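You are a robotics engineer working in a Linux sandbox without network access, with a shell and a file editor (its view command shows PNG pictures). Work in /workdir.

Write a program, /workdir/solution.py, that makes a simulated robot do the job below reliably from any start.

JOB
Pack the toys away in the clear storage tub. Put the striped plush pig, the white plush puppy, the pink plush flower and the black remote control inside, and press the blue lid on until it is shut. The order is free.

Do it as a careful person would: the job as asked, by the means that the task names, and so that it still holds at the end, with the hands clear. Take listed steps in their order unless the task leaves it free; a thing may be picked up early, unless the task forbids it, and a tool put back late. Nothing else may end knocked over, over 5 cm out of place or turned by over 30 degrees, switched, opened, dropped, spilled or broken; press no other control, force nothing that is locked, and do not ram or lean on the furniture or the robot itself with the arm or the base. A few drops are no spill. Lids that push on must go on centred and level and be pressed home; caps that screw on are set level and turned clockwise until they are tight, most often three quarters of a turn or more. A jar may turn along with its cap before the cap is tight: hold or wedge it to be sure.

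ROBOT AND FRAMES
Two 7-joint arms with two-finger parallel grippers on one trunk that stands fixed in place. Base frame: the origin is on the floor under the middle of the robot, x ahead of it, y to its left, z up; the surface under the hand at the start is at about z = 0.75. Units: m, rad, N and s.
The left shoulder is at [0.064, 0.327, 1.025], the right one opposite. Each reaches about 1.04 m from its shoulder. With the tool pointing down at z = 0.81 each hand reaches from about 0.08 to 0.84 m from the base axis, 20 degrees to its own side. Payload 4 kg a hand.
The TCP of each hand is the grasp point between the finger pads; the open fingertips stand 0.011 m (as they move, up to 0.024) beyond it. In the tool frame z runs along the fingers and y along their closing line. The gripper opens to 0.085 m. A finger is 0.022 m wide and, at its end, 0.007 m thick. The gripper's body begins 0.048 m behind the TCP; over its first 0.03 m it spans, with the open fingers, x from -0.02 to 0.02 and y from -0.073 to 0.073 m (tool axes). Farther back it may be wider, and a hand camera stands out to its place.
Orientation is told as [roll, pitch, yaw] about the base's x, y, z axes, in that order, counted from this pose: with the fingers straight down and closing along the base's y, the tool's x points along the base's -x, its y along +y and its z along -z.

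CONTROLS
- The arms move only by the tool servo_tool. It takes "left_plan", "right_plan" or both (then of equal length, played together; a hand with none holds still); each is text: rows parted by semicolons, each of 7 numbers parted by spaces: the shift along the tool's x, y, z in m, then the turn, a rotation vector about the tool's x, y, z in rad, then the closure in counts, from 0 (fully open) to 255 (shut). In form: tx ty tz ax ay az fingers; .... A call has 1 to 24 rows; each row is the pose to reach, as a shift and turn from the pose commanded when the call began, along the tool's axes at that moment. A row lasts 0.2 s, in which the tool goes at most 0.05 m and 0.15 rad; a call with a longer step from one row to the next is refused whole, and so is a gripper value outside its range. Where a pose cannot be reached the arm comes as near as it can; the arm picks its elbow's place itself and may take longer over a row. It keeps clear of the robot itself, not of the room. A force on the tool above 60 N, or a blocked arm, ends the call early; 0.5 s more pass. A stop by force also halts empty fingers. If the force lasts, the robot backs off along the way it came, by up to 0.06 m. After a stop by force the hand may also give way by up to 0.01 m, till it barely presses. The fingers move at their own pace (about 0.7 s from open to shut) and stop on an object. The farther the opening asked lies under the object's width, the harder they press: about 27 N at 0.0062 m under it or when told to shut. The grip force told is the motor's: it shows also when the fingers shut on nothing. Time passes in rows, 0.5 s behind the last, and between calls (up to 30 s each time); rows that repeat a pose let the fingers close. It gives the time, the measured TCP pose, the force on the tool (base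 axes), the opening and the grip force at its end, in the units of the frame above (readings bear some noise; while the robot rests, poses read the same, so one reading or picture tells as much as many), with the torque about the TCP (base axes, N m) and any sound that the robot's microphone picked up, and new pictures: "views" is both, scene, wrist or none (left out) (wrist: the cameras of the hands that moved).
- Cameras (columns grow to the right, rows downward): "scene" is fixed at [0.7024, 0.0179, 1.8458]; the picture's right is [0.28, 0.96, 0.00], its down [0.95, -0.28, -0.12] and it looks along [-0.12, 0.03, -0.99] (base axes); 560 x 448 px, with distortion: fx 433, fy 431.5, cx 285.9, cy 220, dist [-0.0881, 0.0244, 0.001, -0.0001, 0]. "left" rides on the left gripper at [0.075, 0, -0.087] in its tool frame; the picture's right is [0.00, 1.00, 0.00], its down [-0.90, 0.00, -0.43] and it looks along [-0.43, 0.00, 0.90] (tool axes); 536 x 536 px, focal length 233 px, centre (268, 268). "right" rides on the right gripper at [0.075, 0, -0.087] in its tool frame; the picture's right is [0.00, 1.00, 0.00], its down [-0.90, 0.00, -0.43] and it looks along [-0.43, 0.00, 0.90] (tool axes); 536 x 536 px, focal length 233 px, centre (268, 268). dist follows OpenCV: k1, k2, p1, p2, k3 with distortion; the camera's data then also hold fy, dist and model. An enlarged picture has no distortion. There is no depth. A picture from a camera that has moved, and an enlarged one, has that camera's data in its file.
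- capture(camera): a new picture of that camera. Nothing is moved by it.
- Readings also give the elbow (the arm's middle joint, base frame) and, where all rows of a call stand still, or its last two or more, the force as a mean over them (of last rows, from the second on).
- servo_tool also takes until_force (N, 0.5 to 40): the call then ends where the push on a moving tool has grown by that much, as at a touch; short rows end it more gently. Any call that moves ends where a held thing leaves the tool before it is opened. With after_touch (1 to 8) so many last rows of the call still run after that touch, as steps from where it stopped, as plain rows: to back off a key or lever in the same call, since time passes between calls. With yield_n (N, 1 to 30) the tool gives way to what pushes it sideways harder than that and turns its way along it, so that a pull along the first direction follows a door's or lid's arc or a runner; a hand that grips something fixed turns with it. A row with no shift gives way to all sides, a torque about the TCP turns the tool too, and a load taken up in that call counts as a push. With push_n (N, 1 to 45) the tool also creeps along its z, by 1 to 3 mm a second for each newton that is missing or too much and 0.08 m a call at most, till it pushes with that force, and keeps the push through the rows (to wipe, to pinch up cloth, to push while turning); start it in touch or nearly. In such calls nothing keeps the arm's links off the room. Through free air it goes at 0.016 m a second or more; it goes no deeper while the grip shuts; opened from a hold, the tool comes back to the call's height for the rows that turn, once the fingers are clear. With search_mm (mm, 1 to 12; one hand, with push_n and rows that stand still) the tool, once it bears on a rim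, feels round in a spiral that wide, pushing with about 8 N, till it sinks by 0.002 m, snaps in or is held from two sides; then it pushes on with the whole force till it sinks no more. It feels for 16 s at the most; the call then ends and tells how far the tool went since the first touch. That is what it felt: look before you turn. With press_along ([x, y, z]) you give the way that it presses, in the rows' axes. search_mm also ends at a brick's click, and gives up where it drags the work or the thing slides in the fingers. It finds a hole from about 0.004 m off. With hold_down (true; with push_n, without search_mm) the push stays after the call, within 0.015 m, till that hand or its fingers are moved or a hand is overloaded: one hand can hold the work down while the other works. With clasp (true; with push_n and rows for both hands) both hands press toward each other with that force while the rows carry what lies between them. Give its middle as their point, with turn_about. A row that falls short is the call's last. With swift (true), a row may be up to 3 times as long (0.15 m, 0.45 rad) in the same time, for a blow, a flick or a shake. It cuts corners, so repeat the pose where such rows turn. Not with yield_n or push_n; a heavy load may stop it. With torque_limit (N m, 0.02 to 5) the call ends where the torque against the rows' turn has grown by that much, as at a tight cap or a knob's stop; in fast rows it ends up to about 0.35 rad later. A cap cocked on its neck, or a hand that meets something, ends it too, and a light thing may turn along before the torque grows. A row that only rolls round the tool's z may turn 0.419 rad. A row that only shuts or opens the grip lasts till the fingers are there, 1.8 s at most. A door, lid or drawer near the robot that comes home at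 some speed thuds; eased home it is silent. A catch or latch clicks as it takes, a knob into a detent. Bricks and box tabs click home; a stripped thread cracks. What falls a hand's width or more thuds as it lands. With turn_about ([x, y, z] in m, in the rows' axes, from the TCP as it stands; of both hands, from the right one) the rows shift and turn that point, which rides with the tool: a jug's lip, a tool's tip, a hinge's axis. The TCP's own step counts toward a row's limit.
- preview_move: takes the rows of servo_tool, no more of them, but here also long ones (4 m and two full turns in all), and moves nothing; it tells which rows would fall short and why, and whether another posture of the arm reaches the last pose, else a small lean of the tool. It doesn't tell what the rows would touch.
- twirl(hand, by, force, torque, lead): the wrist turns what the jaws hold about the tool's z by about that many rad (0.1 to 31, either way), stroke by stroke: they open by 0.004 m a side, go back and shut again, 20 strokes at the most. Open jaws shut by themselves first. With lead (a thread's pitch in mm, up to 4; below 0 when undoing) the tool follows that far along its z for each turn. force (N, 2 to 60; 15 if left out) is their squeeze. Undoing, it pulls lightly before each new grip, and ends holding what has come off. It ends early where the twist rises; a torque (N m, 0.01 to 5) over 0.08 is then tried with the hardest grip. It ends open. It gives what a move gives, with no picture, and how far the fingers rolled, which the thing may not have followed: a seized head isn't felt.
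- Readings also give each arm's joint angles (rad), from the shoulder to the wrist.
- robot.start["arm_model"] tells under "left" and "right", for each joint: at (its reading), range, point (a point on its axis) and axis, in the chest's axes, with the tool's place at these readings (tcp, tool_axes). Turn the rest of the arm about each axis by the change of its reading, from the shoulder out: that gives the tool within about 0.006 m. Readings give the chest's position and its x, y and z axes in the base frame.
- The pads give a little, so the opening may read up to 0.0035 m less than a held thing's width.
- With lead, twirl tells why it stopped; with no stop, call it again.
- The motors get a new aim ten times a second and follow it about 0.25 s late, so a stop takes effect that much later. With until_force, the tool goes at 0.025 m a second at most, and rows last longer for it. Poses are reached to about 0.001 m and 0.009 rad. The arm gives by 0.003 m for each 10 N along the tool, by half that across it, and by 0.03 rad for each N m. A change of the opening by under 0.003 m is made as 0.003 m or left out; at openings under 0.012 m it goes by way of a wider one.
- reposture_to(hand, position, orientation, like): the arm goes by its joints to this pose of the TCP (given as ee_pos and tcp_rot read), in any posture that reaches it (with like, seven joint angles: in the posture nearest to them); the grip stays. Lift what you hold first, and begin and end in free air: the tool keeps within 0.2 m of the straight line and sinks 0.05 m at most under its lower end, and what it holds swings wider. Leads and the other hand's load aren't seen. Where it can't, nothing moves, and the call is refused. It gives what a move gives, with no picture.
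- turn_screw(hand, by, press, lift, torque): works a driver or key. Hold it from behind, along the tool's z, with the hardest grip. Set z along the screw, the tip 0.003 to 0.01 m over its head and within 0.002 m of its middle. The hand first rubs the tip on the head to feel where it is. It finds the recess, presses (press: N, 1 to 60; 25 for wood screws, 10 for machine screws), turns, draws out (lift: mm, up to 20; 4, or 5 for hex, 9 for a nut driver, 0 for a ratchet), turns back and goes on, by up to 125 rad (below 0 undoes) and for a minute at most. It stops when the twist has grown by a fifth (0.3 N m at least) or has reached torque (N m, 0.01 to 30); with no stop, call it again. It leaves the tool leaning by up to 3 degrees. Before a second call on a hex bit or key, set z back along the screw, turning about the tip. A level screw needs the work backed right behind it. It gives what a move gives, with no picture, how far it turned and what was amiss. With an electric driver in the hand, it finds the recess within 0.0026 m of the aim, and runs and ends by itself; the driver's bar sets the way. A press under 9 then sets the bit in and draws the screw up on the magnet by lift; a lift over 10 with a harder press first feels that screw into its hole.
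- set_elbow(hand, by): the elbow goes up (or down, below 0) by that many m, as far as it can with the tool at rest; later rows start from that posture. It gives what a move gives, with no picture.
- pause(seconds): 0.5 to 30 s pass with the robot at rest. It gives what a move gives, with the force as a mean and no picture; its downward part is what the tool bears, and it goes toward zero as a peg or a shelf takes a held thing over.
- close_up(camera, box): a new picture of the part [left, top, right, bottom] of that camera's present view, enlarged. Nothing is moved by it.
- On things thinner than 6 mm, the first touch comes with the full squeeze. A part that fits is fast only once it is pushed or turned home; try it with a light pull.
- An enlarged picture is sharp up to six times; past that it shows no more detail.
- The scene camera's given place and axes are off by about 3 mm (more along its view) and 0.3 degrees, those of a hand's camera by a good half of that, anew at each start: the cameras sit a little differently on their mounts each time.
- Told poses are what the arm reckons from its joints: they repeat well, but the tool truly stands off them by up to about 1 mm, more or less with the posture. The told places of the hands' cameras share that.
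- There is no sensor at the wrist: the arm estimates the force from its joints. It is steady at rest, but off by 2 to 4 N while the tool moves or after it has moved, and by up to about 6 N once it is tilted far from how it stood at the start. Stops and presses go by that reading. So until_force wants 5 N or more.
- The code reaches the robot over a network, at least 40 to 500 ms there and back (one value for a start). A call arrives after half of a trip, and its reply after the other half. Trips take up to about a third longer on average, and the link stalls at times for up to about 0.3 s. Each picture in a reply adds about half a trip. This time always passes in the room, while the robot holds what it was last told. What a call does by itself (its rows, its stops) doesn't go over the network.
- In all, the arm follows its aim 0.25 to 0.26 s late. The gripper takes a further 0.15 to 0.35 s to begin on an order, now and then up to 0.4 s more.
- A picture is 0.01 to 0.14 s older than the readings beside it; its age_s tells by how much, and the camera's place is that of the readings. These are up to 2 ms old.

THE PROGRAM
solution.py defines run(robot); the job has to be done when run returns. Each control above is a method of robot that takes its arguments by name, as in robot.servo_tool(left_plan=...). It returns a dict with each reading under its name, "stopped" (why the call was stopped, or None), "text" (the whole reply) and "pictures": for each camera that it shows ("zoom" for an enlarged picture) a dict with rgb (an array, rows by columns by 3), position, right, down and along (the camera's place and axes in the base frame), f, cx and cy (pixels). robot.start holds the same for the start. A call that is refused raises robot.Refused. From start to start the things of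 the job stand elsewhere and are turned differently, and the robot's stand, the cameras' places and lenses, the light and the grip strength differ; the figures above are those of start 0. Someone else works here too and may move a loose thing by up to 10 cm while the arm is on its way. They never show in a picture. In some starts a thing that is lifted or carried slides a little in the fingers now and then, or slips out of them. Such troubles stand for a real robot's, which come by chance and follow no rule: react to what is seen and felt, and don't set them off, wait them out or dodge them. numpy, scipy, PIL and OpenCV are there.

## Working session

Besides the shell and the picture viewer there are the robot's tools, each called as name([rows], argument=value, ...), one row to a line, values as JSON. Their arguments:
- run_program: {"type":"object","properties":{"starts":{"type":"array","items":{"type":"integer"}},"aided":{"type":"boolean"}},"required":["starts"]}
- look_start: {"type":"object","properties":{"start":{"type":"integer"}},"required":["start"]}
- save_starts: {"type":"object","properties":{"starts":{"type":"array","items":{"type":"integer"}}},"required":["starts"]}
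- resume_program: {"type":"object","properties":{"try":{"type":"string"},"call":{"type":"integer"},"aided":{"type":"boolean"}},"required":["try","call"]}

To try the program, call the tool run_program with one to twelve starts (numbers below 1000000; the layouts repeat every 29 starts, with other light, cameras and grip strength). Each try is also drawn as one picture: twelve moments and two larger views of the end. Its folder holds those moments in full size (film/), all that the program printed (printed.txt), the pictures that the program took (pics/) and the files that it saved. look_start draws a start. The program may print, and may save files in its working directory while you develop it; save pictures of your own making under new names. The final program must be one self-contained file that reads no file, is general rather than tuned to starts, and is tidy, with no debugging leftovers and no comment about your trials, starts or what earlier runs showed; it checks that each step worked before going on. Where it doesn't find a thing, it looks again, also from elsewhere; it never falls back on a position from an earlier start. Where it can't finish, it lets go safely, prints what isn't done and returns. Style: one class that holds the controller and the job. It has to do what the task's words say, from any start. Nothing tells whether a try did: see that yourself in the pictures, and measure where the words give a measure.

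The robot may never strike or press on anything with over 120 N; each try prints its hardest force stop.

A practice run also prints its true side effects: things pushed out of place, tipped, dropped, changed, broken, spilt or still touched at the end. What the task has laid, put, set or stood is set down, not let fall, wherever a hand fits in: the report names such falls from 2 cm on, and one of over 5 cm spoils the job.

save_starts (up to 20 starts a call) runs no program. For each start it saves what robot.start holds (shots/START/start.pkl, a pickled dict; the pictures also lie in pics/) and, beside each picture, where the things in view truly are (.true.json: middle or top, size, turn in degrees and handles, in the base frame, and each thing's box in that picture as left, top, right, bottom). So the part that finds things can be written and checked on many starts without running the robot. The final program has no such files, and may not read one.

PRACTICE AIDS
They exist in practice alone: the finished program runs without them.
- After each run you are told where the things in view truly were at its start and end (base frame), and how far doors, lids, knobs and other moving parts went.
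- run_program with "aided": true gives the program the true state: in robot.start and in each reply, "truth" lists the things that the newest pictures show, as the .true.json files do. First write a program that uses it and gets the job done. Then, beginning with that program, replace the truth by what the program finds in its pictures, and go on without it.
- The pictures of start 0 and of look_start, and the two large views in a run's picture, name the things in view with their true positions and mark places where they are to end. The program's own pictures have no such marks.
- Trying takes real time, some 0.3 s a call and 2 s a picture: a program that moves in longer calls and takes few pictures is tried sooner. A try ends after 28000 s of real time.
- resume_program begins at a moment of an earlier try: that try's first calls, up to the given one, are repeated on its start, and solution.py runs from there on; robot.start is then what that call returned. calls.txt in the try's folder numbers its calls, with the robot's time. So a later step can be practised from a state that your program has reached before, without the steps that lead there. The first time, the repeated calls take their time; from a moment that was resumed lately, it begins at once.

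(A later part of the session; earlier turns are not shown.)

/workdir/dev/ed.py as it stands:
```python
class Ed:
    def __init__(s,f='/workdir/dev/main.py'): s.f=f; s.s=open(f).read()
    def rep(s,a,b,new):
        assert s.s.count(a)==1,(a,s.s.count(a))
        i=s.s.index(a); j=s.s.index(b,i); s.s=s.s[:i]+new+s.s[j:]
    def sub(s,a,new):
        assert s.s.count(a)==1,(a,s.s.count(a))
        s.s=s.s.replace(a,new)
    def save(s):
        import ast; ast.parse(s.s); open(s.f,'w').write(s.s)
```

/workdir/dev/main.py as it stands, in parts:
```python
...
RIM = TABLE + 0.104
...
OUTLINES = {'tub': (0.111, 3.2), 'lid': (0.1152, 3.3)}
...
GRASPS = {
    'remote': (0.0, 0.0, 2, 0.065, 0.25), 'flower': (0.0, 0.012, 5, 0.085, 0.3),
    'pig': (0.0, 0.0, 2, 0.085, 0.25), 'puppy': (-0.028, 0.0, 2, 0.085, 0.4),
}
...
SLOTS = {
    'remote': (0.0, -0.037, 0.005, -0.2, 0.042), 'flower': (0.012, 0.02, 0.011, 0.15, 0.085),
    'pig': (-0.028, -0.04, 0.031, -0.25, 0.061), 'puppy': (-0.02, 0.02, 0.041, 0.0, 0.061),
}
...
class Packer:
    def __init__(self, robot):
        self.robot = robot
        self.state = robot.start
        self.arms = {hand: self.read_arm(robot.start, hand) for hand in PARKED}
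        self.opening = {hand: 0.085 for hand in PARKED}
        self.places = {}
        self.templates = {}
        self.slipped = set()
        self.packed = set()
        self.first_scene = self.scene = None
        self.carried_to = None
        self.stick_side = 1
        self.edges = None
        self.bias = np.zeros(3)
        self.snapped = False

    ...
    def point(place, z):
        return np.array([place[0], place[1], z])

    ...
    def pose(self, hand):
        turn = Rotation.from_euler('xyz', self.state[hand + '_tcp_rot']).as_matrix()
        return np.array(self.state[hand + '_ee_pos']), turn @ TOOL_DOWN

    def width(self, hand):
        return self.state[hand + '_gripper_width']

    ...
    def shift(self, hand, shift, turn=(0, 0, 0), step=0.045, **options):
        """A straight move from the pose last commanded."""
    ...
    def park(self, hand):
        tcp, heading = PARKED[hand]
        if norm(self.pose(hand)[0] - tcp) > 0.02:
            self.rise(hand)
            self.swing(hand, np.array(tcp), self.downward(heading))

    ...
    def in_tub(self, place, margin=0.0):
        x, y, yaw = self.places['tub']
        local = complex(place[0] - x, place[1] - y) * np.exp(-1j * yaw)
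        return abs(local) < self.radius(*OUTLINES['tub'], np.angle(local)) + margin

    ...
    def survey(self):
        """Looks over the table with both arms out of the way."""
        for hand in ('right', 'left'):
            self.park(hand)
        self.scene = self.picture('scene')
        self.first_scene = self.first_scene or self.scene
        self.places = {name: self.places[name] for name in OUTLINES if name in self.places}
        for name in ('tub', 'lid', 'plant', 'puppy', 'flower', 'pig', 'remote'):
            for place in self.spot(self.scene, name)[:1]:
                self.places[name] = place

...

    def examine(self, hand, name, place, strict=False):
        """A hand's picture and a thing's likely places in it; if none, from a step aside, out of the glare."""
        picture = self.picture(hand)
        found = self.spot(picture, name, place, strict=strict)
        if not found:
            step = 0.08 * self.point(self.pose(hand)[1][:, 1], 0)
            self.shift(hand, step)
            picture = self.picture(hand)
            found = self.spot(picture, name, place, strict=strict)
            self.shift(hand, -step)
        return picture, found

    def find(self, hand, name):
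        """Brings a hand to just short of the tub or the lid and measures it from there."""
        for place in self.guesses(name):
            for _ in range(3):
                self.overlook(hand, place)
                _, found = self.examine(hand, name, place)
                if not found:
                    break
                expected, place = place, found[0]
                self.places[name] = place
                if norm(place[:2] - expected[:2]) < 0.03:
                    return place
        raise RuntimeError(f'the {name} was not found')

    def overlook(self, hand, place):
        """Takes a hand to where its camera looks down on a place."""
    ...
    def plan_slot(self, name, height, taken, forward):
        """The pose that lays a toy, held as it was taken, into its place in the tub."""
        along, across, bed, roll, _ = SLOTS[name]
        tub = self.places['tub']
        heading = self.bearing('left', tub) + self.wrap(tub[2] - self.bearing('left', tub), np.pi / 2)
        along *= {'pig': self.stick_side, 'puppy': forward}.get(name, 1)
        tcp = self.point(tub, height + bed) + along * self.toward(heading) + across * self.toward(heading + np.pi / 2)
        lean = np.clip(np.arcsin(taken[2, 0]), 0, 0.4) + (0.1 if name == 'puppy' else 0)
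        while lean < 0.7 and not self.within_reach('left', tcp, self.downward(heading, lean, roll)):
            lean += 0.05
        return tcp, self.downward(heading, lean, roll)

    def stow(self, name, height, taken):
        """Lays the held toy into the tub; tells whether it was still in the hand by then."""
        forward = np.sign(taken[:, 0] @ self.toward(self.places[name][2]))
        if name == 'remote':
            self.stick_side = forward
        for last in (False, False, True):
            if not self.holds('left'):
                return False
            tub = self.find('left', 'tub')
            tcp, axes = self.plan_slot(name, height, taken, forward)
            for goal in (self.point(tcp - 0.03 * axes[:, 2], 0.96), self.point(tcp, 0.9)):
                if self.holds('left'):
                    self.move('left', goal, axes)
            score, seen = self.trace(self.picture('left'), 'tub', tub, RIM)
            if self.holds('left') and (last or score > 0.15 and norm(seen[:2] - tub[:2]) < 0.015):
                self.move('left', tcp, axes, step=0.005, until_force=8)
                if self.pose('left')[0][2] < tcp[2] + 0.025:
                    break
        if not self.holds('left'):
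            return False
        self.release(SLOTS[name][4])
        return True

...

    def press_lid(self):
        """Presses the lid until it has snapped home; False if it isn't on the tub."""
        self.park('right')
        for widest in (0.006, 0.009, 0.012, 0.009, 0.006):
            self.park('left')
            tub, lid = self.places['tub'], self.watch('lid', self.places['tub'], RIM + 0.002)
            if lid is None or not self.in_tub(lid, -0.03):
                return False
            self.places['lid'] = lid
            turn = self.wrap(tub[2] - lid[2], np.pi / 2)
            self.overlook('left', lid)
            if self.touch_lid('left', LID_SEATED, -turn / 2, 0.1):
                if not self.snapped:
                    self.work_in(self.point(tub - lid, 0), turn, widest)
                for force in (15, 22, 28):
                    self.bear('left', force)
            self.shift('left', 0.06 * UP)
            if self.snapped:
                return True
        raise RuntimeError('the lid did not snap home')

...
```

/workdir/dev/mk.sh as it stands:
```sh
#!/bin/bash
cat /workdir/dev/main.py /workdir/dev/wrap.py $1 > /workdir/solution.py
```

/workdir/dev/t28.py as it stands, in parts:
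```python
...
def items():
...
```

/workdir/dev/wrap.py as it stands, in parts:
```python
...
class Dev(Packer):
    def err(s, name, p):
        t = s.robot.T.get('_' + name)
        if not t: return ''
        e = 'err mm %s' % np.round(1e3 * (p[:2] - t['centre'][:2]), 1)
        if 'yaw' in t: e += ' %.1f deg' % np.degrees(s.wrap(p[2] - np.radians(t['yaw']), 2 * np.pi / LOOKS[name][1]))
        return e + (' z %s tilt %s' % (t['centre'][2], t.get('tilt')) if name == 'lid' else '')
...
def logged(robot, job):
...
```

```bash
cd /workdir && for s in 7 14 60 70; do echo "--- $s"; awk '/== take_lid/{f=1} f' runs/072_start$s/log.txt | grep "^==\|BLIND lid\|BLIND tub\|watch\|heard\|REFUSED\|~ " | cut -c1-150 | head -24; done; grep "\] .*servo l" runs/072_start66/log.txt | sed -n '30,36p' | cut -c1-140; sed -n 220,224p runs/072_start66/log.txt | cut -c1-140
```

```text
--- 7
== take_lid [np.float64(1.037558498445354)]
    BLIND lid
    watch lid None  tub [0.5908 0.3749 0.5042]
    ~ lid [0.384, -0.401, 0.755] -> [0.383, -0.4, 0.782] yaw -123.0 tilt 3 top None
    watch tub [0.5909 0.3749 0.4992] err mm [1.9 2.9] 0.6 deg tub [0.5908 0.3749 0.5042]
== plan_lid []
== lay_lid [np.float64(0.4947842168007874)]
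    ~ lid [0.383, -0.4, 0.782] -> [0.433, -0.33, 0.892] yaw -123.0 tilt 3 top None
    ~ lid [0.433, -0.33, 0.892] -> [0.766, -0.047, 0.912] yaw -139.0 tilt 10 top None
    ~ lid [0.766, -0.047, 0.912] -> [0.56, 0.361, 0.937] yaw -154.0 tilt 10 top None
    ~ lid [0.56, 0.361, 0.937] -> [0.558, 0.362, 0.875] yaw -154.0 tilt 10 top None
    watch lid [0.5584 0.3563 0.3527] err mm [ 0.4 -5.7] -5.8 deg z 0.875 tilt 10 tub [0.5909 0.3749 0.4992]
    ~ lid [0.558, 0.362, 0.875] -> [0.567, 0.365, 0.863] yaw -147.0 tilt 2 top None
    BLIND lid
    watch lid None  tub [0.5909 0.3749 0.4992]
    BLIND lid
    watch lid None  tub [0.5909 0.3749 0.4992]
    ~ remote [0.613, 0.334, 0.764] -> [0.604, 0.327, 0.764] yaw -153.0 tilt 0 top None
    ~ pig [0.639, 0.387, 0.792] -> [0.629, 0.382, 0.792] yaw None tilt None top 0.835
    ~ tub [0.589, 0.372, 0.802] -> [0.58, 0.366, 0.802] yaw 29.0 tilt 0 top None
    ~ puppy [0.597, 0.415, 0.807] -> [0.589, 0.409, 0.807] yaw None tilt None top 0.838
    ~ flower [0.566, 0.394, 0.771] -> [0.554, 0.388, 0.77] yaw None tilt None top 0.788
    ~ lid [0.567, 0.365, 0.863] -> [0.544, 0.348, 0.858] yaw -147.0 tilt 3 top None
== slide_lid []
--- 14
== take_lid [np.float64(0.9907342273093278)]
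    watch lid [ 0.4785 -0.3958  1.281 ] err mm [-8.5 -1.8] -0.6 deg z 0.755 tilt 0 tub [0.6793 0.4545 1.4973]
    ~ lid [0.487, -0.394, 0.756] -> [0.488, -0.394, 0.782] yaw -106.0 tilt 2 top None
    watch tub [0.6828 0.4559 1.4894] err mm [ 1.8 -1.1] -0.7 deg tub [0.6793 0.4545 1.4973]
== plan_lid []
== lay_lid [np.float64(1.1677005211739013)]
    ~ lid [0.488, -0.394, 0.782] -> [0.538, -0.323, 0.892] yaw -106.0 tilt 2 top None
    ~ lid [0.538, -0.323, 0.892] -> [0.659, 0.045, 0.926] yaw -101.0 tilt 2 top None
    ~ lid [0.659, 0.045, 0.926] -> [0.671, 0.426, 0.956] yaw -96.0 tilt 2 top None
    ~ lid [0.671, 0.426, 0.956] -> [0.67, 0.427, 0.89] yaw -96.0 tilt 2 top None
    watch lid [0.6708 0.4254 1.4496] err mm [ 0.8 -1.6] -0.9 deg z 0.89 tilt 2 tub [0.6828 0.4559 1.4894]
    ~ lid [0.67, 0.427, 0.89] -> [0.671, 0.431, 0.864] yaw -94.0 tilt 2 top None
    BLIND lid
    watch lid None  tub [0.6828 0.4559 1.4894]
    BLIND lid
    watch lid None  tub [0.6828 0.4559 1.4894]
    ~ lid [0.671, 0.431, 0.864] -> [0.67, 0.43, 0.859] yaw -94.0 tilt 1 top None
== slide_lid []
    ~ lid [0.67, 0.43, 0.859] -> [0.678, 0.451, 0.857] yaw -96.0 tilt 1 top None
    watch lid [0.6794 0.4498 1.4514] err mm [ 1.4 -1.2] -0.8 deg z 0.857 tilt 1 tub [0.6828 0.4559 1.4894]
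    ~ lid [0.678, 0.451, 0.857] -> [0.681, 0.457, 0.856] yaw -97.0 tilt 0 top None
== press_lid []
    BLIND lid
    watch lid None  tub [0.6828 0.4559 1.4894]
--- 60
== take_lid [np.float64(0.9868570951008149)]
    BLIND lid
    watch lid None  tub [0.6178 0.3039 0.0546]
    ~ lid [0.44, -0.389, 0.755] -> [0.44, -0.39, 0.782] yaw -96.0 tilt 2 top None
    watch tub [0.6123 0.2965 0.0568] err mm [ 0.3 -0.5] 0.3 deg tub [0.6178 0.3039 0.0546]
== plan_lid []
== lay_lid [np.float64(1.158215781623631)]
    ~ lid [0.44, -0.39, 0.782] -> [0.49, -0.32, 0.893] yaw -96.0 tilt 2 top None
    ~ lid [0.49, -0.32, 0.893] -> [0.66, 0.041, 0.919] yaw -90.0 tilt 5 top None
    ~ lid [0.66, 0.041, 0.919] -> [0.596, 0.256, 0.95] yaw -86.0 tilt 5 top None
    ~ lid [0.596, 0.256, 0.95] -> [0.597, 0.258, 0.885] yaw -86.0 tilt 5 top None
    watch lid [0.5958 0.2572 0.0876] err mm [-1.2 -0.8] 1.0 deg z 0.885 tilt 5 tub [0.6123 0.2965 0.0568]
    ~ lid [0.597, 0.258, 0.885] -> [0.599, 0.269, 0.862] yaw -87.0 tilt 3 top None
    watch lid [0.5987 0.2681 0.0594] err mm [-0.3 -0.9] 0.4 deg z 0.862 tilt 3 tub [0.6123 0.2965 0.0568]
    BLIND lid
    watch lid None  tub [0.6123 0.2965 0.0568]
    ~ lid [0.599, 0.269, 0.862] -> [0.603, 0.271, 0.859] yaw -87.0 tilt 0 top None
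== slide_lid []
    ~ lid [0.603, 0.271, 0.859] -> [0.611, 0.288, 0.858] yaw -89.0 tilt 1 top None
    BLIND lid
    watch lid None  tub [0.6123 0.2965 0.0568]
    ~ lid [0.611, 0.288, 0.858] -> [0.614, 0.295, 0.857] yaw -89.0 tilt 1 top None
== press_lid []
    BLIND lid
--- 70
== take_lid [np.float64(1.0032903145503582)]
    watch lid [ 0.4927 -0.3411  1.1946] err mm [4.7 7.9] 0.4 deg z 0.755 tilt 0 tub [0.6365 0.4305 0.2851]
    ~ lid [0.488, -0.349, 0.755] -> [0.488, -0.348, 0.782] yaw -112.0 tilt 2 top None
    BLIND tub
    watch tub None  tub [0.6365 0.4305 0.2851]
== plan_lid []
== lay_lid [np.float64(1.6692498615718736)]
    ~ lid [0.488, -0.348, 0.782] -> [0.538, -0.278, 0.893] yaw -112.0 tilt 2 top None
    ~ lid [0.538, -0.278, 0.893] -> [0.562, 0.078, 0.925] yaw -92.0 tilt 2 top None
    ~ lid [0.562, 0.078, 0.925] -> [0.639, 0.402, 0.953] yaw -73.0 tilt 5 top None
    ~ lid [0.639, 0.402, 0.953] -> [0.641, 0.399, 0.875] yaw -73.0 tilt 10 top None
    watch lid [0.6386 0.4002 0.3036] err mm [-2.4  1.2] 0.4 deg z 0.875 tilt 10 tub [0.6365 0.4305 0.2851]
    ~ lid [0.641, 0.399, 0.875] -> [0.643, 0.401, 0.864] yaw -75.0 tilt 3 top None
    BLIND lid
    watch lid None  tub [0.6365 0.4305 0.2851]
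    watch lid [0.6446 0.4022 0.2576] err mm [-0.4  1.2] -0.2 deg z 0.866 tilt 2 tub [0.6365 0.4305 0.2851]
    ~ lid [0.643, 0.401, 0.864] -> [0.639, 0.401, 0.86] yaw -74.0 tilt 0 top None
    ~ plant [0.683, 0.134, 0.781] -> [0.688, 0.093, 0.781] yaw -128.0 tilt 88 top None
== slide_lid []
    ~ lid [0.639, 0.401, 0.86] -> [0.637, 0.422, 0.857] yaw -75.0 tilt 2 top None
    ~ plant [0.688, 0.093, 0.781] -> [0.698, 0.114, 0.788] yaw -139.0 tilt 109 top None
    watch lid [0.6375 0.4246 0.2609] err mm [0.5 2.6] -0.1 deg z 0.857 tilt 2 tub [0.6365 0.4305 0.2851]
    ~ lid [0.637, 0.422, 0.857] -> [0.636, 0.429, 0.856] yaw -75.0 tilt 0 top None
    ~ plant [0.698, 0.114, 0.788] -> [0.699, 0.118, 0.788] yaw -141.0 tilt 110 top None
[64] 152s servo l [0.6941, -0.0982, 0.8223] w 0.0851 F [-1.5, 0.7, 1.4]  
[66] 156s servo l [0.7035, -0.1058, 0.7648] w 0.0851 F [-2.4, 0.8, 3.8]  
[67] 160s servo l [0.7033, -0.1058, 0.7777] w 0.0128 F [-2.0, -0.7, 3.9]  
[68] 162s servo l [0.672, -0.0814, 0.9874] w 0.0128 F [-1.5, -0.8, -0.4]  
[71] 169s servo l [0.694, 0.3917, 0.9604] w 0.0128 F [-1.7, 0.2, 1.2]  
[72] 170s servo l [0.6976, 0.3987, 0.8999] w 0.0128 F [-1.4, 0.1, 0.5]  
[74] 176s servo l [0.6978, 0.3987, 0.7883] w 0.0128 F [0.1, -0.2, 1.2]  
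[38] 108s servo l [0.4649, 0.1291, 0.7725] w 0.0653 F [-0.9, 0.5, 0.1]  
[39] 110s servo l [0.4649, 0.129, 0.778] w 0.0227 F [-1.2, 0.3, -0.6]  
[40] 112s servo l [0.4649, 0.129, 0.7779] w 0.0227 F [-1.0, 0.6, -0.5]  
[41] 114s servo l [0.4643, 0.129, 0.9906] w 0.0227 F [0.3, 0.2, -1.5]  
    ~ remote [0.465, 0.13, 0.769] -> [0.465, 0.13, 0.981] yaw 48.0 tilt 91 top None
```

```bash
cd /workdir && cat > dev/e1.py <<'EOF'
from ed import Ed
e=Ed()
e.rep("    def examine(self","    def find(self","""    def examine(self, hand, name, place, **options):
        \"\"\"A hand's picture and a thing's likely places in it; if none, from a step aside, out of the glare.\"\"\"
        picture = self.picture(hand)
        found = self.spot(picture, name, place, **options)
        if not found:
            step = 0.08 * self.point(self.pose(hand)[1][:, 1], 0)
            self.shift(hand, step)
            picture = self.picture(hand)
            found = self.spot(picture, name, place, **options)
            self.shift(hand, -step)
        return picture, found

""")
e.sub("""        self.places = {name: self.places[name] for name in OUTLINES if name in self.places}
""","""        self.places = {name: place for name, place in self.places.items() if name not in GRASPS}
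""")
e.sub("""    def press_lid(self):
""","""    def laid_lid(self):
        \"\"\"Where the lid lies on the rim, by the scene camera or else the left hand's; None if it isn't there.\"\"\"
        self.park('left')
        tub, z = self.places['tub'], RIM + 0.002
        found = [self.watch('lid', tub, z)]
        if found[0] is None:
            self.overlook('left', tub)
            _, found = self.examine('left', 'lid', tub, z=z)
        return found[0] if found and self.in_tub(found[0], -0.03) else None

    def press_lid(self):
""")
e.sub("""            self.park('left')
            tub, lid = self.places['tub'], self.watch('lid', self.places['tub'], RIM + 0.002)
            if lid is None or not self.in_tub(lid, -0.03):
                return False
""","""            tub, lid = self.places['tub'], self.laid_lid()
            if lid is None:
                return False
""")
e.sub("""        self.stick_side = 1
        self.edges""","""        self.stick_side = 1
        self.remote_on_edge = False
        self.edges""")
e.sub("""            self.stick_side = forward
""","""            self.stick_side = forward
            self.remote_on_edge = self.width('left') < 0.027
""")
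e.sub("""        along, across, bed, roll, _ = SLOTS[name]
""","""        along, across, bed, roll, _ = SLOTS[name]
        if name == 'pig' and self.remote_on_edge:
            bed += 0.013
""")
e.save()
EOF
cd dev && python3 e1.py && cd .. && cat > dev/r8.py <<'EOF'

class Chaos(Dev):
    rng = None; pressing = False
    def laid_lid(s):
        s.pressing = True; r = super().laid_lid(); s.pressing = False
        print('    laid', r, '' if r is None else s.err('lid', r)); return r
    def watch(s, *a):
        r = super().watch(*a)
        return None if s.pressing else r
    def spot(s, picture, name, near=None, z=None, strict=False):
        if s.rng is None: s.rng = np.random.default_rng(int(s.robot.start['pictures']['scene']['rgb'].sum()))
        r = super().spot(picture, name, near, z, strict)
        if s.rng.random() < 0.3 and not s.pressing: print('    BLIND', name); return []
        return r
def run(robot):
    logged(robot, lambda spy: Chaos(spy).run())
EOF
dev/mk.sh /workdir/dev/r8.py; awk 'length>119' dev/main.py
```

```text
(no output)
```

run_program(starts=[7,14,60,66,70], aided=true)

```text
start 7: the program ran to its end; ended at 369 s after 167 calls; force stops 0; side effects: none; picture: runs/073_start7/film.png
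truly, at the start (base frame, m): remote control middle [0.336, 0.385, 0.761], turned -87.0 degrees; storage tub top [0.589, 0.372, 0.753], turned 28.0 degrees; striped plush pig middle [0.4, -0.104, 0.776]; storage tub middle [0.589, 0.372, 0.802], turned 28.0 degrees; plush puppy middle [0.74, 0.081, 0.768]; plush flower middle [0.592, -0.049, 0.768]; artificial plant middle [0.583, 0.084, 0.781], turned -129.0 degrees; drive stick middle [0.342, 0.341, 0.787], turned to -0.0 degrees (shut 0.0, open 25.0)
truly, at the end (base frame, m): remote control middle [0.612, 0.334, 0.764], turned -152.0 degrees; storage tub top [0.589, 0.372, 0.753], turned 28.0 degrees; striped plush pig middle [0.2, 0.699, 0.776]; storage tub middle [0.589, 0.372, 0.802], turned 28.0 degrees; plush puppy middle [0.74, 0.081, 0.768]; plush flower middle [0.576, 0.393, 0.771]
truly, parts that move: drive stick turns from 0 (shut) to 25 (open) degrees: -0 at the start, -0.2 to 0.2 on the way, -0 at the end; light button slides from 0 (shut) to 3 (open) mm: -0 at the start, -0 to -0 on the way, -0 at the end; front wheels turns from 0 (shut) to 360 (open) degrees: 6 at the start, 6 to 6 on the way, 6 at the end; rear wheels turns from 0 (shut) to 360 (open) degrees: 0 at the start, 0 to 0 on the way, 0 at the end; clear pencil case lid turns from 0 (shut) to 115 (open) degrees: -0 at the start, -0 to -0 on the way, -0 at the end; blue pencil case lid turns from 0 (shut) to 115 (open) degrees: -0 at the start, -0 to -0 on the way, -0 at the end
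picks 7 surveys 7 stowlooks 5 drags 0 pushes 0 presses 0 takes 0 stick 0 refused 0 lost 1 short 0 | Not done: the pig is not in the tub, the puppy is not in the tub, the lid is not shut

start 14: the program ran to its end; ended at 438 s after 214 calls; force stops 0; side effects: none; picture: runs/073_start14/film.png
truly, at the start (base frame, m): remote control middle [0.414, 0.236, 0.761], turned 113.0 degrees; storage tub top [0.681, 0.457, 0.753], turned -4.0 degrees; striped plush pig middle [0.5, -0.104, 0.776]; storage tub middle [0.681, 0.457, 0.802], turned -4.0 degrees; plush puppy middle [0.84, 0.081, 0.768]; plush flower middle [0.692, -0.049, 0.768]; drive stick middle [0.393, 0.275, 0.787], turned to -0.0 degrees (shut 0.0, open 25.0)
truly, at the end (base frame, m): remote control middle [0.684, 0.406, 0.764], turned 175.0 degrees; storage tub middle [0.682, 0.457, 0.802], turned -4.0 degrees; plush puppy middle [0.697, 0.467, 0.811]
truly, parts that move: drive stick turns from 0 (shut) to 25 (open) degrees: -0 at the start, -0.3 to 0.3 on the way, 0 at the end; light button slides from 0 (shut) to 3 (open) mm: -0 at the start, -0 to -0 on the way, -0 at the end; test button slides from 0 (shut) to 3 (open) mm: -0 at the start, -0 to -0 on the way, -0 at the end; front wheels turns from 0 (shut) to 360 (open) degrees: 6 at the start, 6 to 6 on the way, 6 at the end; clear pencil case lid turns from 0 (shut) to 115 (open) degrees: -0 at the start, -0 to -0 on the way, -0 at the end; blue pencil case lid turns from 0 (shut) to 115 (open) degrees: -0 at the start, -0 to -0 on the way, -0 at the end; tester spring slides from 0 (shut) to 3 (open) mm: -0 at the start, -0 to -0 on the way, -0 at the end; green box lid turns from 0 (shut) to 115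 (open) degrees: -0 at the start, -0 to -0 on the way, -0 at the end
picks 8 surveys 8 stowlooks 8 drags 1 pushes 1 presses 1 takes 1 stick 0 refused 0 lost 2 short 0 | The toys are in the tub and the lid is shut.

start 60: the program ran to its end; ended at 495 s after 217 calls; force stops 0; side effects: tub/cap is still touched; picture: runs/073_start60/film.png
truly, at the start (base frame, m): remote control middle [0.396, 0.365, 0.761], turned -2.0 degrees; storage tub top [0.612, 0.297, 0.753], turned 93.0 degrees; striped plush pig middle [0.45, -0.104, 0.776]; storage tub middle [0.612, 0.297, 0.802], turned 93.0 degrees; plush puppy middle [0.79, 0.081, 0.768]; plush flower middle [0.642, -0.049, 0.768]; drive stick middle [0.44, 0.367, 0.787], turned to -0.0 degrees (shut 0.0, open 25.0); artificial plant middle [0.633, 0.084, 0.781], turned -129.0 degrees
truly, at the end (base frame, m): remote control middle [0.612, 0.243, 0.764], turned -6.0 degrees; striped plush pig middle [0.601, 0.254, 0.802]; storage tub middle [0.62, 0.293, 0.802], turned 90.0 degrees; plush puppy middle [0.635, 0.308, 0.801]; plush flower middle [0.613, 0.316, 0.77]; tub lid middle [0.233, -0.626, 0.999], turned 126.0 degrees
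truly, parts that move: drive stick turns from 0 (shut) to 25 (open) degrees: -0 at the start, -0.2 to 0.3 on the way, 0 at the end; light button slides from 0 (shut) to 3 (open) mm: -0 at the start, -0 to -0 on the way, -0 at the end; front wheels turns from 0 (shut) to 360 (open) degrees: 6 at the start, 6 to 6 on the way, 6 at the end; rear wheels turns from 0 (shut) to 360 (open) degrees: 0 at the start, 0 to 0 on the way, 0 at the end; clear pencil case lid turns from 0 (shut) to 115 (open) degrees: -0 at the start, -0 to -0 on the way, -0 at the end; blue pencil case lid turns from 0 (shut) to 115 (open) degrees: -0 at the start, -0 to -0 on the way, -0 at the end; pink box lid turns from 0 (shut) to 115 (open) degrees: -0 at the start, -0 to -0 on the way, -0 at the end
picks 9 surveys 6 stowlooks 5 drags 1 pushes 1 presses 0 takes 1 stick 0 refused 0 lost 0 short 0 | Not done: the lid is not shut

start 66: the program ran to its end; ended at 497 s after 222 calls; force stops 0; side effects: tub/cap on the floor; picture: runs/073_start66/film.png
truly, at the start (base frame, m): remote control middle [0.469, 0.166, 0.761], turned 34.0 degrees; storage tub top [0.698, 0.371, 0.753], turned -154.0 degrees; striped plush pig middle [0.5, -0.154, 0.776]; storage tub middle [0.698, 0.371, 0.802], turned -154.0 degrees; plush puppy middle [0.84, 0.031, 0.768]; plush flower middle [0.692, -0.099, 0.768]; drive stick middle [0.503, 0.194, 0.787], turned to -0.0 degrees (shut 0.0, open 25.0); light button middle [0.449, 0.13, 0.764], slid to -0.0 (shut 0.0, open 0.003); artificial plant middle [0.683, 0.034, 0.781], turned -129.0 degrees
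truly, at the end (base frame, m): remote control middle [0.69, 0.308, 0.764], turned 22.0 degrees; storage tub top [0.68, 0.357, 0.753], turned -153.0 degrees; striped plush pig middle [0.676, 0.3, 0.802]; storage tub middle [0.68, 0.357, 0.802], turned -153.0 degrees; plush puppy middle [0.708, 0.375, 0.79]; plush flower middle [0.661, 0.379, 0.77]
truly, parts that move: drive stick turns from 0 (shut) to 25 (open) degrees: -0 at the start, -0.4 to 0.2 on the way, 0.1 at the end; light button slides from 0 (shut) to 3 (open) mm: -0 at the start, -0 to -0 on the way, -0 at the end; front wheels turns from 0 (shut) to 360 (open) degrees: 6 at the start, 6 to 6 on the way, 6 at the end; rear wheels turns from 0 (shut) to 360 (open) degrees: 0 at the start, 0 to 0 on the way, 0 at the end; test button slides from 0 (shut) to 3 (open) mm: -0 at the start, -0 to -0 on the way, -0 at the end; clear pencil case lid turns from 0 (shut) to 115 (open) degrees: -0 at the start, -0 to -0 on the way, -0 at the end; blue pencil case lid turns from 0 (shut) to 115 (open) degrees: -0 at the start, -0 to -0 on the way, -0 at the end; green box lid turns from 0 (shut) to 115 (open) degrees: -0 at the start, -0 to -0 on the way, -0 at the end
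picks 6 surveys 8 stowlooks 6 drags 1 pushes 1 presses 0 takes 1 stick 0 refused 6 lost 0 short 7 | Not done: the lid is not shut

start 70: the program ran to its end; ended at 342 s after 174 calls; force stops 0; side effects: none; picture: runs/073_start70/film.png
truly, at the start (base frame, m): remote control middle [0.458, 0.076, 0.761], turned -112.0 degrees; storage tub top [0.636, 0.429, 0.753], turned -164.0 degrees; striped plush pig middle [0.5, -0.054, 0.776]; storage tub middle [0.636, 0.429, 0.802], turned -164.0 degrees; plush puppy middle [0.84, 0.131, 0.768]; plush flower middle [0.692, 0.001, 0.768]; drive stick middle [0.445, 0.034, 0.787], turned to -0.0 degrees (shut 0.0, open 25.0)
truly, at the end (base frame, m): remote control middle [0.646, 0.385, 0.764], turned 12.0 degrees; storage tub middle [0.637, 0.429, 0.802], turned -163.0 degrees
truly, parts that move: drive stick turns from 0 (shut) to 25 (open) degrees: -0 at the start, -0.2 to -0 on the way, -0 at the end; light button slides from 0 (shut) to 3 (open) mm: -0 at the start, -0 to -0 on the way, -0 at the end; front wheels turns from 0 (shut) to 360 (open) degrees: 6 at the start, 6 to 6 on the way, 6 at the end; rear wheels turns from 0 (shut) to 360 (open) degrees: 0 at the start, 0 to 0 on the way, 0 at the end; clear pencil case lid turns from 0 (shut) to 115 (open) degrees: -0 at the start, -0 to -0 on the way, -0 at the end; blue pencil case lid turns from 0 (shut) to 115 (open) degrees: -0 at the start, -0 to -0 on the way, -0 at the end; pink box lid turns from 0 (shut) to 115 (open) degrees: -0 at the start, -0 to -0 on the way, -0 at the end
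picks 5 surveys 4 stowlooks 5 drags 1 pushes 1 presses 1 takes 1 stick 0 refused 0 lost 0 short 0 | The toys are in the tub and the lid is shut.
```

```bash
cd /workdir && echo "--- 7"; grep "^==\|BLIND tub\|heard\|REFUSED\|Stopped\|~ pig" runs/073_start7/log.txt | cut -c1-150 | tail -22;  for s in 60 66; do echo "--- $s"; awk '/== take_lid/{f=1} f' runs/073_start$s/log.txt | grep -v "cand \|trace \|close_up\|capture\|~ \(pig\|puppy\|flower\|remote\)" | cut -c1-190 | head -48; done
```

```text
--- 7
    ~ pig [0.445, 0.283, 0.987] -> [0.439, 0.364, 0.986] yaw None tilt None top 1.02
    ~ pig [0.439, 0.364, 0.986] -> [0.36, -0.034, 0.987] yaw None tilt None top 1.02
    BLIND tub
    ~ pig [0.36, -0.034, 0.987] -> [0.298, -0.085, 0.986] yaw None tilt None top 1.02
    BLIND tub
    ~ pig [0.298, -0.085, 0.986] -> [0.36, -0.034, 0.986] yaw None tilt None top 1.02
    ~ pig [0.36, -0.034, 0.986] -> [0.346, -0.055, 0.986] yaw None tilt None top 1.02
    ~ pig [0.346, -0.055, 0.986] -> [0.282, -0.103, 0.987] yaw None tilt None top 1.02
    ~ pig [0.282, -0.103, 0.987] -> [0.345, -0.056, 0.986] yaw None tilt None top 1.02
    ~ pig [0.345, -0.056, 0.986] -> [0.554, -0.002, 1.116] yaw None tilt None top 1.15
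    ~ pig [0.554, -0.002, 1.116] -> [0.201, 0.702, 1.095] yaw None tilt None top 1.13
    ~ pig [0.201, 0.702, 1.095] -> [0.52, 0.055, 0.987] yaw None tilt None top 1.02
    ~ pig [0.52, 0.055, 0.987] -> [0.478, -0.012, 0.987] yaw None tilt None top 1.02
    ~ pig [0.478, -0.012, 0.987] -> [0.52, 0.056, 0.987] yaw None tilt None top 1.02
    ~ pig [0.52, 0.056, 0.987] -> [0.273, 0.096, 1.117] yaw None tilt None top 1.15
    BLIND tub
    ~ pig [0.273, 0.096, 1.117] -> [0.202, 0.703, 1.094] yaw None tilt None top 1.129
Stopped: the tub was not found
    ~ pig [0.202, 0.703, 1.094] -> [0.202, 0.703, 0.975] yaw None tilt None top 1.01
    ~ pig [0.202, 0.703, 0.975] -> [0.202, 0.703, 0.856] yaw None tilt None top 0.89
    ~ pig [0.202, 0.703, 0.856] -> [0.201, 0.703, 0.774] yaw None tilt None top 0.807
    ~ pig [0.201, 0.703, 0.774] -> [0.2, 0.699, 0.776] yaw None tilt None top 0.804
--- 60
== take_lid [np.float64(1.0117417760926224)]
[159] 344s repos r [0.3523, -0.5267, 0.9456] w 0.0852 F [2.2, 1.8, -1.7] [-1.3 1.0 0.0 1.7 2.3 -1.8 1.3] e1.24 
[160] 346s servo r [0.3524, -0.5265, 0.7553] w 0.0404 F [3.2, 1.3, -1.6] [-1.3 1.5 0.0 1.5 2.3 -1.7 1.4] e1.06 
    watch lid [ 0.4403 -0.3816  1.4782] err mm [0.3 6.4] -0.3 deg z 0.755 tilt 0 tub [0.6178 0.3039 0.0537]
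[162] 350s servo r [0.3771, -0.4894, 0.7553] w 0.0404 F [2.1, 2.1, -1.8] [-1.2 1.5 -0.0 1.6 2.2 -1.6 1.5] e1.07 
[163] 352s servo r [0.3768, -0.4896, 0.7558] w 0.0104 F [2.3, 1.8, -0.6] [-1.2 1.5 -0.0 1.6 2.2 -1.6 1.5] e1.07 
[164] 353s servo r [0.3771, -0.4887, 0.7855] w 0.0104 F [2.6, 1.5, -1.8] [-1.2 1.4 -0.0 1.6 2.2 -1.6 1.5] e1.10 
    ~ lid [0.44, -0.388, 0.755] -> [0.44, -0.387, 0.781] yaw -95.0 tilt 2 top None
   -> True
    BLIND tub
    watch tub None  tub [0.6178 0.3039 0.0537]
== plan_lid []
   -> 1.1154139214697354
== lay_lid [np.float64(1.1154139214697354)]
[166] 356s servo r [0.4265, -0.4183, 0.8957] w 0.0104 F [4.1, 1.8, -1.5] [-1.1 1.1 -0.1 1.9 2.1 -1.5 1.4] e1.21 
    ~ lid [0.44, -0.387, 0.781] -> [0.489, -0.316, 0.891] yaw -95.0 tilt 2 top None
[167] 358s servo r [0.6102, -0.065, 0.9301] w 0.0108 F [2.7, 2.0, -2.2] [-0.4 1.1 -0.5 2.0 1.2 -1.1 1.7] e1.20 
    ~ lid [0.489, -0.316, 0.891] -> [0.668, 0.036, 0.92] yaw -92.0 tilt 5 top None
[168] 360s servo r [0.5491, 0.1652, 0.9591] w 0.0104 F [3.4, 2.0, -2.7] [0.1 1.1 -0.7 1.9 0.6 -1.1 1.9] e1.21 
    ~ lid [0.668, 0.036, 0.92] -> [0.6, 0.27, 0.949] yaw -88.0 tilt 5 top None
[169] 362s servo r [0.5502, 0.1654, 0.894] w 0.0116 F [2.7, 2.6, -2.2] [0.1 1.3 -0.6 1.9 0.7 -1.1 2.0] e1.15 
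    ~ lid [0.6, 0.27, 0.949] -> [0.599, 0.265, 0.884] yaw -88.0 tilt 5 top None
    BLIND lid
    watch lid None  tub [0.6178 0.3039 0.0537]
[171] 365s servo r [0.5496, 0.1653, 0.8698] w 0.0108 F [3.8, 1.8, -0.4] [0.1 1.3 -0.6 1.9 0.7 -1.2 2.0] e1.13 
    ~ lid [0.599, 0.265, 0.884] -> [0.6, 0.265, 0.862] yaw -88.0 tilt 4 top None
    watch lid [0.5991 0.2645 0.0345] err mm [-0.9 -0.5] -0.0 deg z 0.862 tilt 3 tub [0.6178 0.3039 0.0537]
[173] 366s servo r [0.557, 0.1769, 0.8676] w 0.0104 F [0.7, 2.0, -0.5] [0.1 1.3 -0.6 1.8 0.8 -1.1 1.9] e1.13 
    ~ lid [0.6, 0.265, 0.862] -> [0.605, 0.278, 0.862] yaw -87.0 tilt 3 top None
    BLIND lid
    watch lid None  tub [0.6178 0.3039 0.0537]
[175] 369s servo r [0.5579, 0.1768, 0.8612] w 0.0116 F [0.3, -0.2, 6.5] [0.1 1.4 -0.6 1.8 0.8 -1.1 1.9] e1.12 
[176] 371s servo r [0.5589, 0.1778, 0.8652] w 0.0308 F [4.0, 4.0, 2.4] [0.1 1.4 -0.6 1.8 0.8 -1.1 1.9] e1.12 
[177] 373s servo r [0.5386, 0.1387, 0.8443] w 0.0304 F [3.6, 1.7, -1.7] [0.1 1.4 -0.5 1.9 0.8 -1.2 2.0] e1.12 
    ~ tub [0.612, 0.297, 0.802] -> [0.615, 0.286, 0.802] yaw 91.0 tilt 0 top None
    ~ lid [0.605, 0.278, 0.862] -> [0.589, 0.231, 0.858] yaw -89.0 tilt 3 top None
   -> True
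== slide_lid []
[178] 375s servo r [0.54, 0.1391, 0.8537] w 0.0108 F [2.8, 2.8, 6.4] [0.1 1.4 -0.6 1.9 0.8 -1.2 2.0] e1.11 
[179] 377s servo r [0.5514, 0.1594, 0.8555] w 0.0112 F [1.7, -1.6, 9.7] [0.1 1.4 -0.6 1.8 0.8 -1.2 2.0] e1.12 
    ~ lid [0.589, 0.231, 0.858] -> [0.602, 0.253, 0.858] yaw -89.0 tilt 2 top None
    watch lid [0.6022 0.2529 0.0063] err mm [ 0.2 -0.1] -0.6 deg z 0.858 tilt 2 tub [0.6178 0.3039 0.0537]
[181] 380s servo r [0.5585, 0.1742, 0.8547] w 0.0112 F [2.3, -1.5, 8.1] [0.2 1.4 -0.6 1.8 0.8 -1.2 2.0] e1.11 
    ~ tub [0.615, 0.286, 0.802] -> [0.623, 0.301, 0.802] yaw 91.0 tilt 0 top None
    ~ lid [0.602, 0.253, 0.858] -> [0.609, 0.267, 0.858] yaw -89.0 tilt 2 top None
[182] 382s servo r [0.5461, 0.1497, 0.8557] w 0.0112 F [3.4, 5.8, 8.2] [0.1 1.4 -0.6 1.9 0.8 -1.2 2.0] e1.12 
    ~ tub [0.623, 0.301, 0.802] -> [0.62, 0.294, 0.802] yaw 90.0 tilt 0 top None
    ~ lid [0.609, 0.267, 0.858] -> [0.596, 0.243, 0.858] yaw -89.0 tilt 2 top None
--- 66
== take_lid [np.float64(0.9804019094552956)]
[158] 368s repos r [0.3903, -0.5738, 0.9456] w 0.0851 F [2.7, -2.4, 0.2] [-1.3 1.1 -0.0 1.5 2.2 -1.9 1.2] e1.22 
[159] 370s servo r [0.3897, -0.574, 0.7549] w 0.0397 F [0.7, 0.2, 0.1] [-1.3 1.5 -0.0 1.3 2.2 -1.8 1.3] e1.05 
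    watch lid [ 0.4797 -0.4408  0.9487] err mm [-0.3  5.2] -0.6 deg z 0.755 tilt 0 tub [0.6984 0.3712 0.4539]
[161] 374s servo r [0.416, -0.5359, 0.7564] w 0.0397 F [1.1, -2.2, 2.2] [-1.2 1.5 -0.1 1.4 2.2 -1.7 1.3] e1.06 
[162] 375s servo r [0.4159, -0.5361, 0.7561] w 0.0102 F [1.7, -3.0, 0.7] [-1.2 1.5 -0.1 1.4 2.2 -1.7 1.3] e1.06 
[163] 376s servo r [0.4157, -0.5365, 0.7854] w 0.0102 F [1.4, -1.8, 1.1] [-1.2 1.4 -0.1 1.5 2.2 -1.7 1.3] e1.09 
    ~ lid [0.481, -0.445, 0.756] -> [0.48, -0.446, 0.783] yaw -125.0 tilt 2 top None
   -> True
    watch tub [0.6984 0.3712 0.45  ] err mm [0.4 0.2] -0.2 deg tub [0.6984 0.3712 0.4539]
== plan_lid []
   -> 0.4438051271380461
== lay_lid [np.float64(0.4438051271380461)]
[165] 379s servo r [0.4664, -0.4659, 0.8964] w 0.0102 F [0.7, -2.8, 0.3] [-1.1 1.1 -0.2 1.8 2.1 -1.6 1.3] e1.20 
    ~ lid [0.48, -0.446, 0.783] -> [0.529, -0.377, 0.882] yaw -125.0 tilt 8 top None
[166] 382s servo r [0.692, -0.1298, 0.9301] w 0.0099 F [1.2, -2.4, -1.6] [-0.4 1.2 -0.6 2.0 0.8 -1.1 1.8] e1.20 
    ~ lid [0.529, -0.377, 0.882] -> [0.769, -0.063, 0.917] yaw -139.0 tilt 8 top None
[167] 385s servo r [0.5707, 0.3093, 0.9588] w 0.0093 F [-0.5, -2.5, -1.1] [0.7 1.3 -0.9 1.4 -0.4 -1.5 2.5] e1.13 
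    ~ lid [0.769, -0.063, 0.917] -> [0.66, 0.348, 0.95] yaw -155.0 tilt 5 top None
[168] 388s servo r [0.5688, 0.3108, 0.8948] w 0.0093 F [2.5, -2.3, 0.0] [0.7 1.4 -0.8 1.4 -0.3 -1.5 2.5] e1.08 
    ~ lid [0.66, 0.348, 0.95] -> [0.658, 0.35, 0.887] yaw -155.0 tilt 4 top None
    watch lid [0.6566 0.3493 0.4277] err mm [-1.4 -0.7] -0.5 deg z 0.887 tilt 4 tub [0.6984 0.3712 0.45  ]
[170] 390s servo r [0.5849, 0.3169, 0.8706] w 0.0093 F [1.3, -2.0, 0.9] [0.7 1.5 -0.8 1.3 -0.2 -1.4 2.4] e1.07 
    ~ lid [0.658, 0.35, 0.887] -> [0.673, 0.358, 0.864] yaw -154.0 tilt 4 top None
    watch lid [0.6724 0.3578 0.4487] err mm [-1.6 -0.2] -0.3 deg z 0.864 tilt 3 tub [0.6984 0.3712 0.45  ]
[172] 391s servo r [0.5842, 0.3169, 0.8672] w 0.0093 F [2.9, -0.8, 2.7] [0.7 1.5 -0.8 1.3 -0.3 -1.4 2.4] e1.07 
    watch lid [0.6715 0.3573 0.4495] err mm [-1.5 -0.7] -0.2 deg z 0.863 tilt 3 tub [0.6984 0.3712 0.45  ]
[174] 393s servo r [0.5834, 0.3177, 0.8601] w 0.0093 F [-0.8, -4.9, 6.5] [0.7 1.5 -0.8 1.3 -0.2 -1.4 2.4] e1.06 
    ~ lid [0.673, 0.358, 0.864] -> [0.672, 0.359, 0.86] yaw -154.0 tilt 1 top None
[175] 396s servo r [0.5846, 0.3184, 0.864] w 0.0314 F [4.6, -1.3, 4.2] [0.7 1.5 -0.8 1.3 -0.2 -1.4 2.4] e1.06 
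[176] 398s servo r [0.5447, 0.2995, 0.8464] w 0.0304 F [0.7, -2.4, -1.1] [0.7 1.5 -0.8 1.4 -0.3 -1.5 2.4] e1.06 
    ~ tub [0.698, 0.371, 0.802] -> [0.689, 0.364, 0.802] yaw -155.0 tilt 0 top None
    ~ lid [0.672, 0.359, 0.86] -> [0.637, 0.341, 0.857] yaw -155.0 tilt 3 top None
   -> True
== slide_lid []
[177] 399s servo r [0.546, 0.3, 0.8563] w 0.0115 F [-0.4, -2.7, 8.5] [0.7 1.5 -0.8 1.4 -0.2 -1.6 2.4] e1.06 
[178] 401s servo r [0.5657, 0.3046, 0.8554] w 0.0122 F [-2.2, -3.8, 7.9] [0.7 1.5 -0.8 1.4 -0.2 -1.5 2.4] e1.06 
    ~ lid [0.637, 0.341, 0.857] -> [0.657, 0.348, 0.858] yaw -155.0 tilt 1 top None
    BLIND lid
    watch lid None  tub [0.6984 0.3712 0.45  ]
[180] 403s servo r [0.574, 0.3076, 0.8548] w 0.0122 F [-2.8, -4.2, 9.9] [0.7 1.5 -0.8 1.3 -0.2 -1.5 2.4] e1.06 
    ~ lid [0.657, 0.348, 0.858] -> [0.665, 0.35, 0.858] yaw -155.0 tilt 1 top None
[181] 404s servo r [0.551, 0.2934, 0.8568] w 0.0122 F [3.7, -1.4, 8.4] [0.7 1.5 -0.8 1.4 -0.2 -1.6 2.4] e1.06 
    ~ tub [0.689, 0.364, 0.802] -> [0.68, 0.357, 0.802] yaw -153.0 tilt 0 top None
    ~ lid [0.665, 0.35, 0.858] -> [0.643, 0.336, 0.859] yaw -155.0 tilt 1 top None
== press_lid []
[182] 406s servo r [0.5531, 0.2957, 0.9579] w 0.0112 F [0.6, -3.5, 0.7] [0.7 1.3 -0.9 1.5 -0.4 -1.5 2.5] e1.15 
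    ~ lid [0.643, 0.336, 0.859] -> [0.644, 0.338, 0.951] yaw -155.0 tilt 4 top None
```

```bash
cd /workdir && cat > dev/t31.py <<'EOF'
import glob,re,sys,numpy as np
out=[];emp=[]
for f in sorted(glob.glob('runs/0[5-9][0-9]_start*/log.txt')):
    if sys.argv[1:] and f.split('/')[1][:3] not in sys.argv[1:]: continue
    L=open(f).read().split('\n')
    def P(l): return np.array(eval(re.search(r'\[[-\d., e]+\](?= w)',l).group(0))), float(re.search(r' w (\S+)',l).group(1)), eval(re.search(r' F (\[.*?\])',l).group(1))
    for i,l in enumerate(L):
        if l.startswith('== release'):
            m=[x for x in L[i:i+14] if 'servo l' in x]
            if len(m)>2: emp.append(P(m[2])[1])
        if l.startswith('== slide_lid'):
            m=[x for x in L[:i] if 'servo r' in x][-4:]; lid=[x for x in L[:i] if 'watch lid [' in x][-1]
            c=np.array(re.search(r'\[(.*?)\]',lid).group(1).split(),float)
            k=1 if P(m[3])[1]>0.02 else 0
            nxt=[x for x in L[i:] if 'servo r' in x][0]
            out.append((f.split('/')[1],np.linalg.norm(P(m[k])[0][:2]-c[:2]),P(m[k])[0][2],P(m[k+1])[0][2],P(m[k+2])[0][2],P(nxt)[1]))
for o in out:
    if len(out)<15 or o[3]>0.857 or o[1]<0.107 or o[4]<0.851: print('%s d %.3f z %.4f open %.4f back %.4f w %.4f'%o)
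a=np.array([o[1:] for o in out]); print(len(out),np.percentile(a,[0,10,50,90,100],axis=0).round(4)); print('empty',np.percentile(emp,[0,50,90,99,100]),sorted(emp)[-8:])
EOF
python3 dev/t31.py
```

```text
052_start16 d 0.111 z 0.8580 open 0.8578 back 0.8515 w 0.0000
053_start32 d 0.116 z 0.8583 open 0.8581 back 0.8519 w 0.0000
053_start34 d 0.111 z 0.8582 open 0.8581 back 0.8518 w 0.0000
053_start36 d 0.102 z 0.8580 open 0.8581 back 0.8517 w 0.0000
053_start37 d 0.117 z 0.8585 open 0.8582 back 0.8526 w 0.0000
053_start39 d 0.103 z 0.8576 open 0.8545 back 0.8541 w 0.0000
054_start43 d 0.119 z 0.8588 open 0.8585 back 0.8518 w 0.0000
054_start44 d 0.107 z 0.8577 open 0.8551 back 0.8545 w 0.0000
057_start63 d 0.111 z 0.8584 open 0.8581 back 0.8524 w 0.0000
057_start67 d 0.118 z 0.8591 open 0.8586 back 0.8516 w 0.0000
057_start68 d 0.112 z 0.8584 open 0.8580 back 0.8526 w 0.0000
057_start69 d 0.118 z 0.8576 open 0.8573 back 0.8526 w 0.0000
067_start67 d 0.118 z 0.8593 open 0.8584 back 0.8513 w 0.0000
067_start7 d 0.114 z 0.8576 open 0.8576 back 0.8517 w 0.0000
069_start15 d 0.110 z 0.8580 open 0.8579 back 0.8530 w 0.0000
069_start16 d 0.110 z 0.8581 open 0.8577 back 0.8520 w 0.0000
069_start73 d 0.106 z 0.8585 open 0.8579 back 0.8522 w 0.0000
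069_start8 d 0.109 z 0.8579 open 0.8575 back 0.8526 w 0.0000
070_start74 d 0.108 z 0.8589 open 0.8584 back 0.8522 w 0.0000
071_start73 d 0.108 z 0.8574 open 0.8575 back 0.8530 w 0.0000
072_start17 d 0.106 z 0.8571 open 0.8536 back 0.8555 w 0.0000
072_start60 d 0.107 z 0.8594 open 0.8586 back 0.8517 w 0.0000
072_start66 d 0.111 z 0.8576 open 0.8579 back 0.8520 w 0.0000
072_start7 d 0.097 z 0.8636 open 0.8676 back 0.8433 w 0.0123
073_start60 d 0.097 z 0.8612 open 0.8652 back 0.8443 w 0.0108
073_start66 d 0.097 z 0.8601 open 0.8640 back 0.8464 w 0.0115
53 [[0.0966 0.8557 0.8536 0.8433 0.    ]
 [0.106  0.8568 0.8541 0.8516 0.    ]
 [0.1125 0.8579 0.8565 0.8541 0.    ]
 [0.122  0.8591 0.8585 0.8551 0.    ]
 [0.131  0.8636 0.8676 0.8567 0.0123]]
empty [0. 0. 0. 0. 0.] [0.0, 0.0, 0.0, 0.0, 0.0, 0.0, 0.0, 0.0]
```

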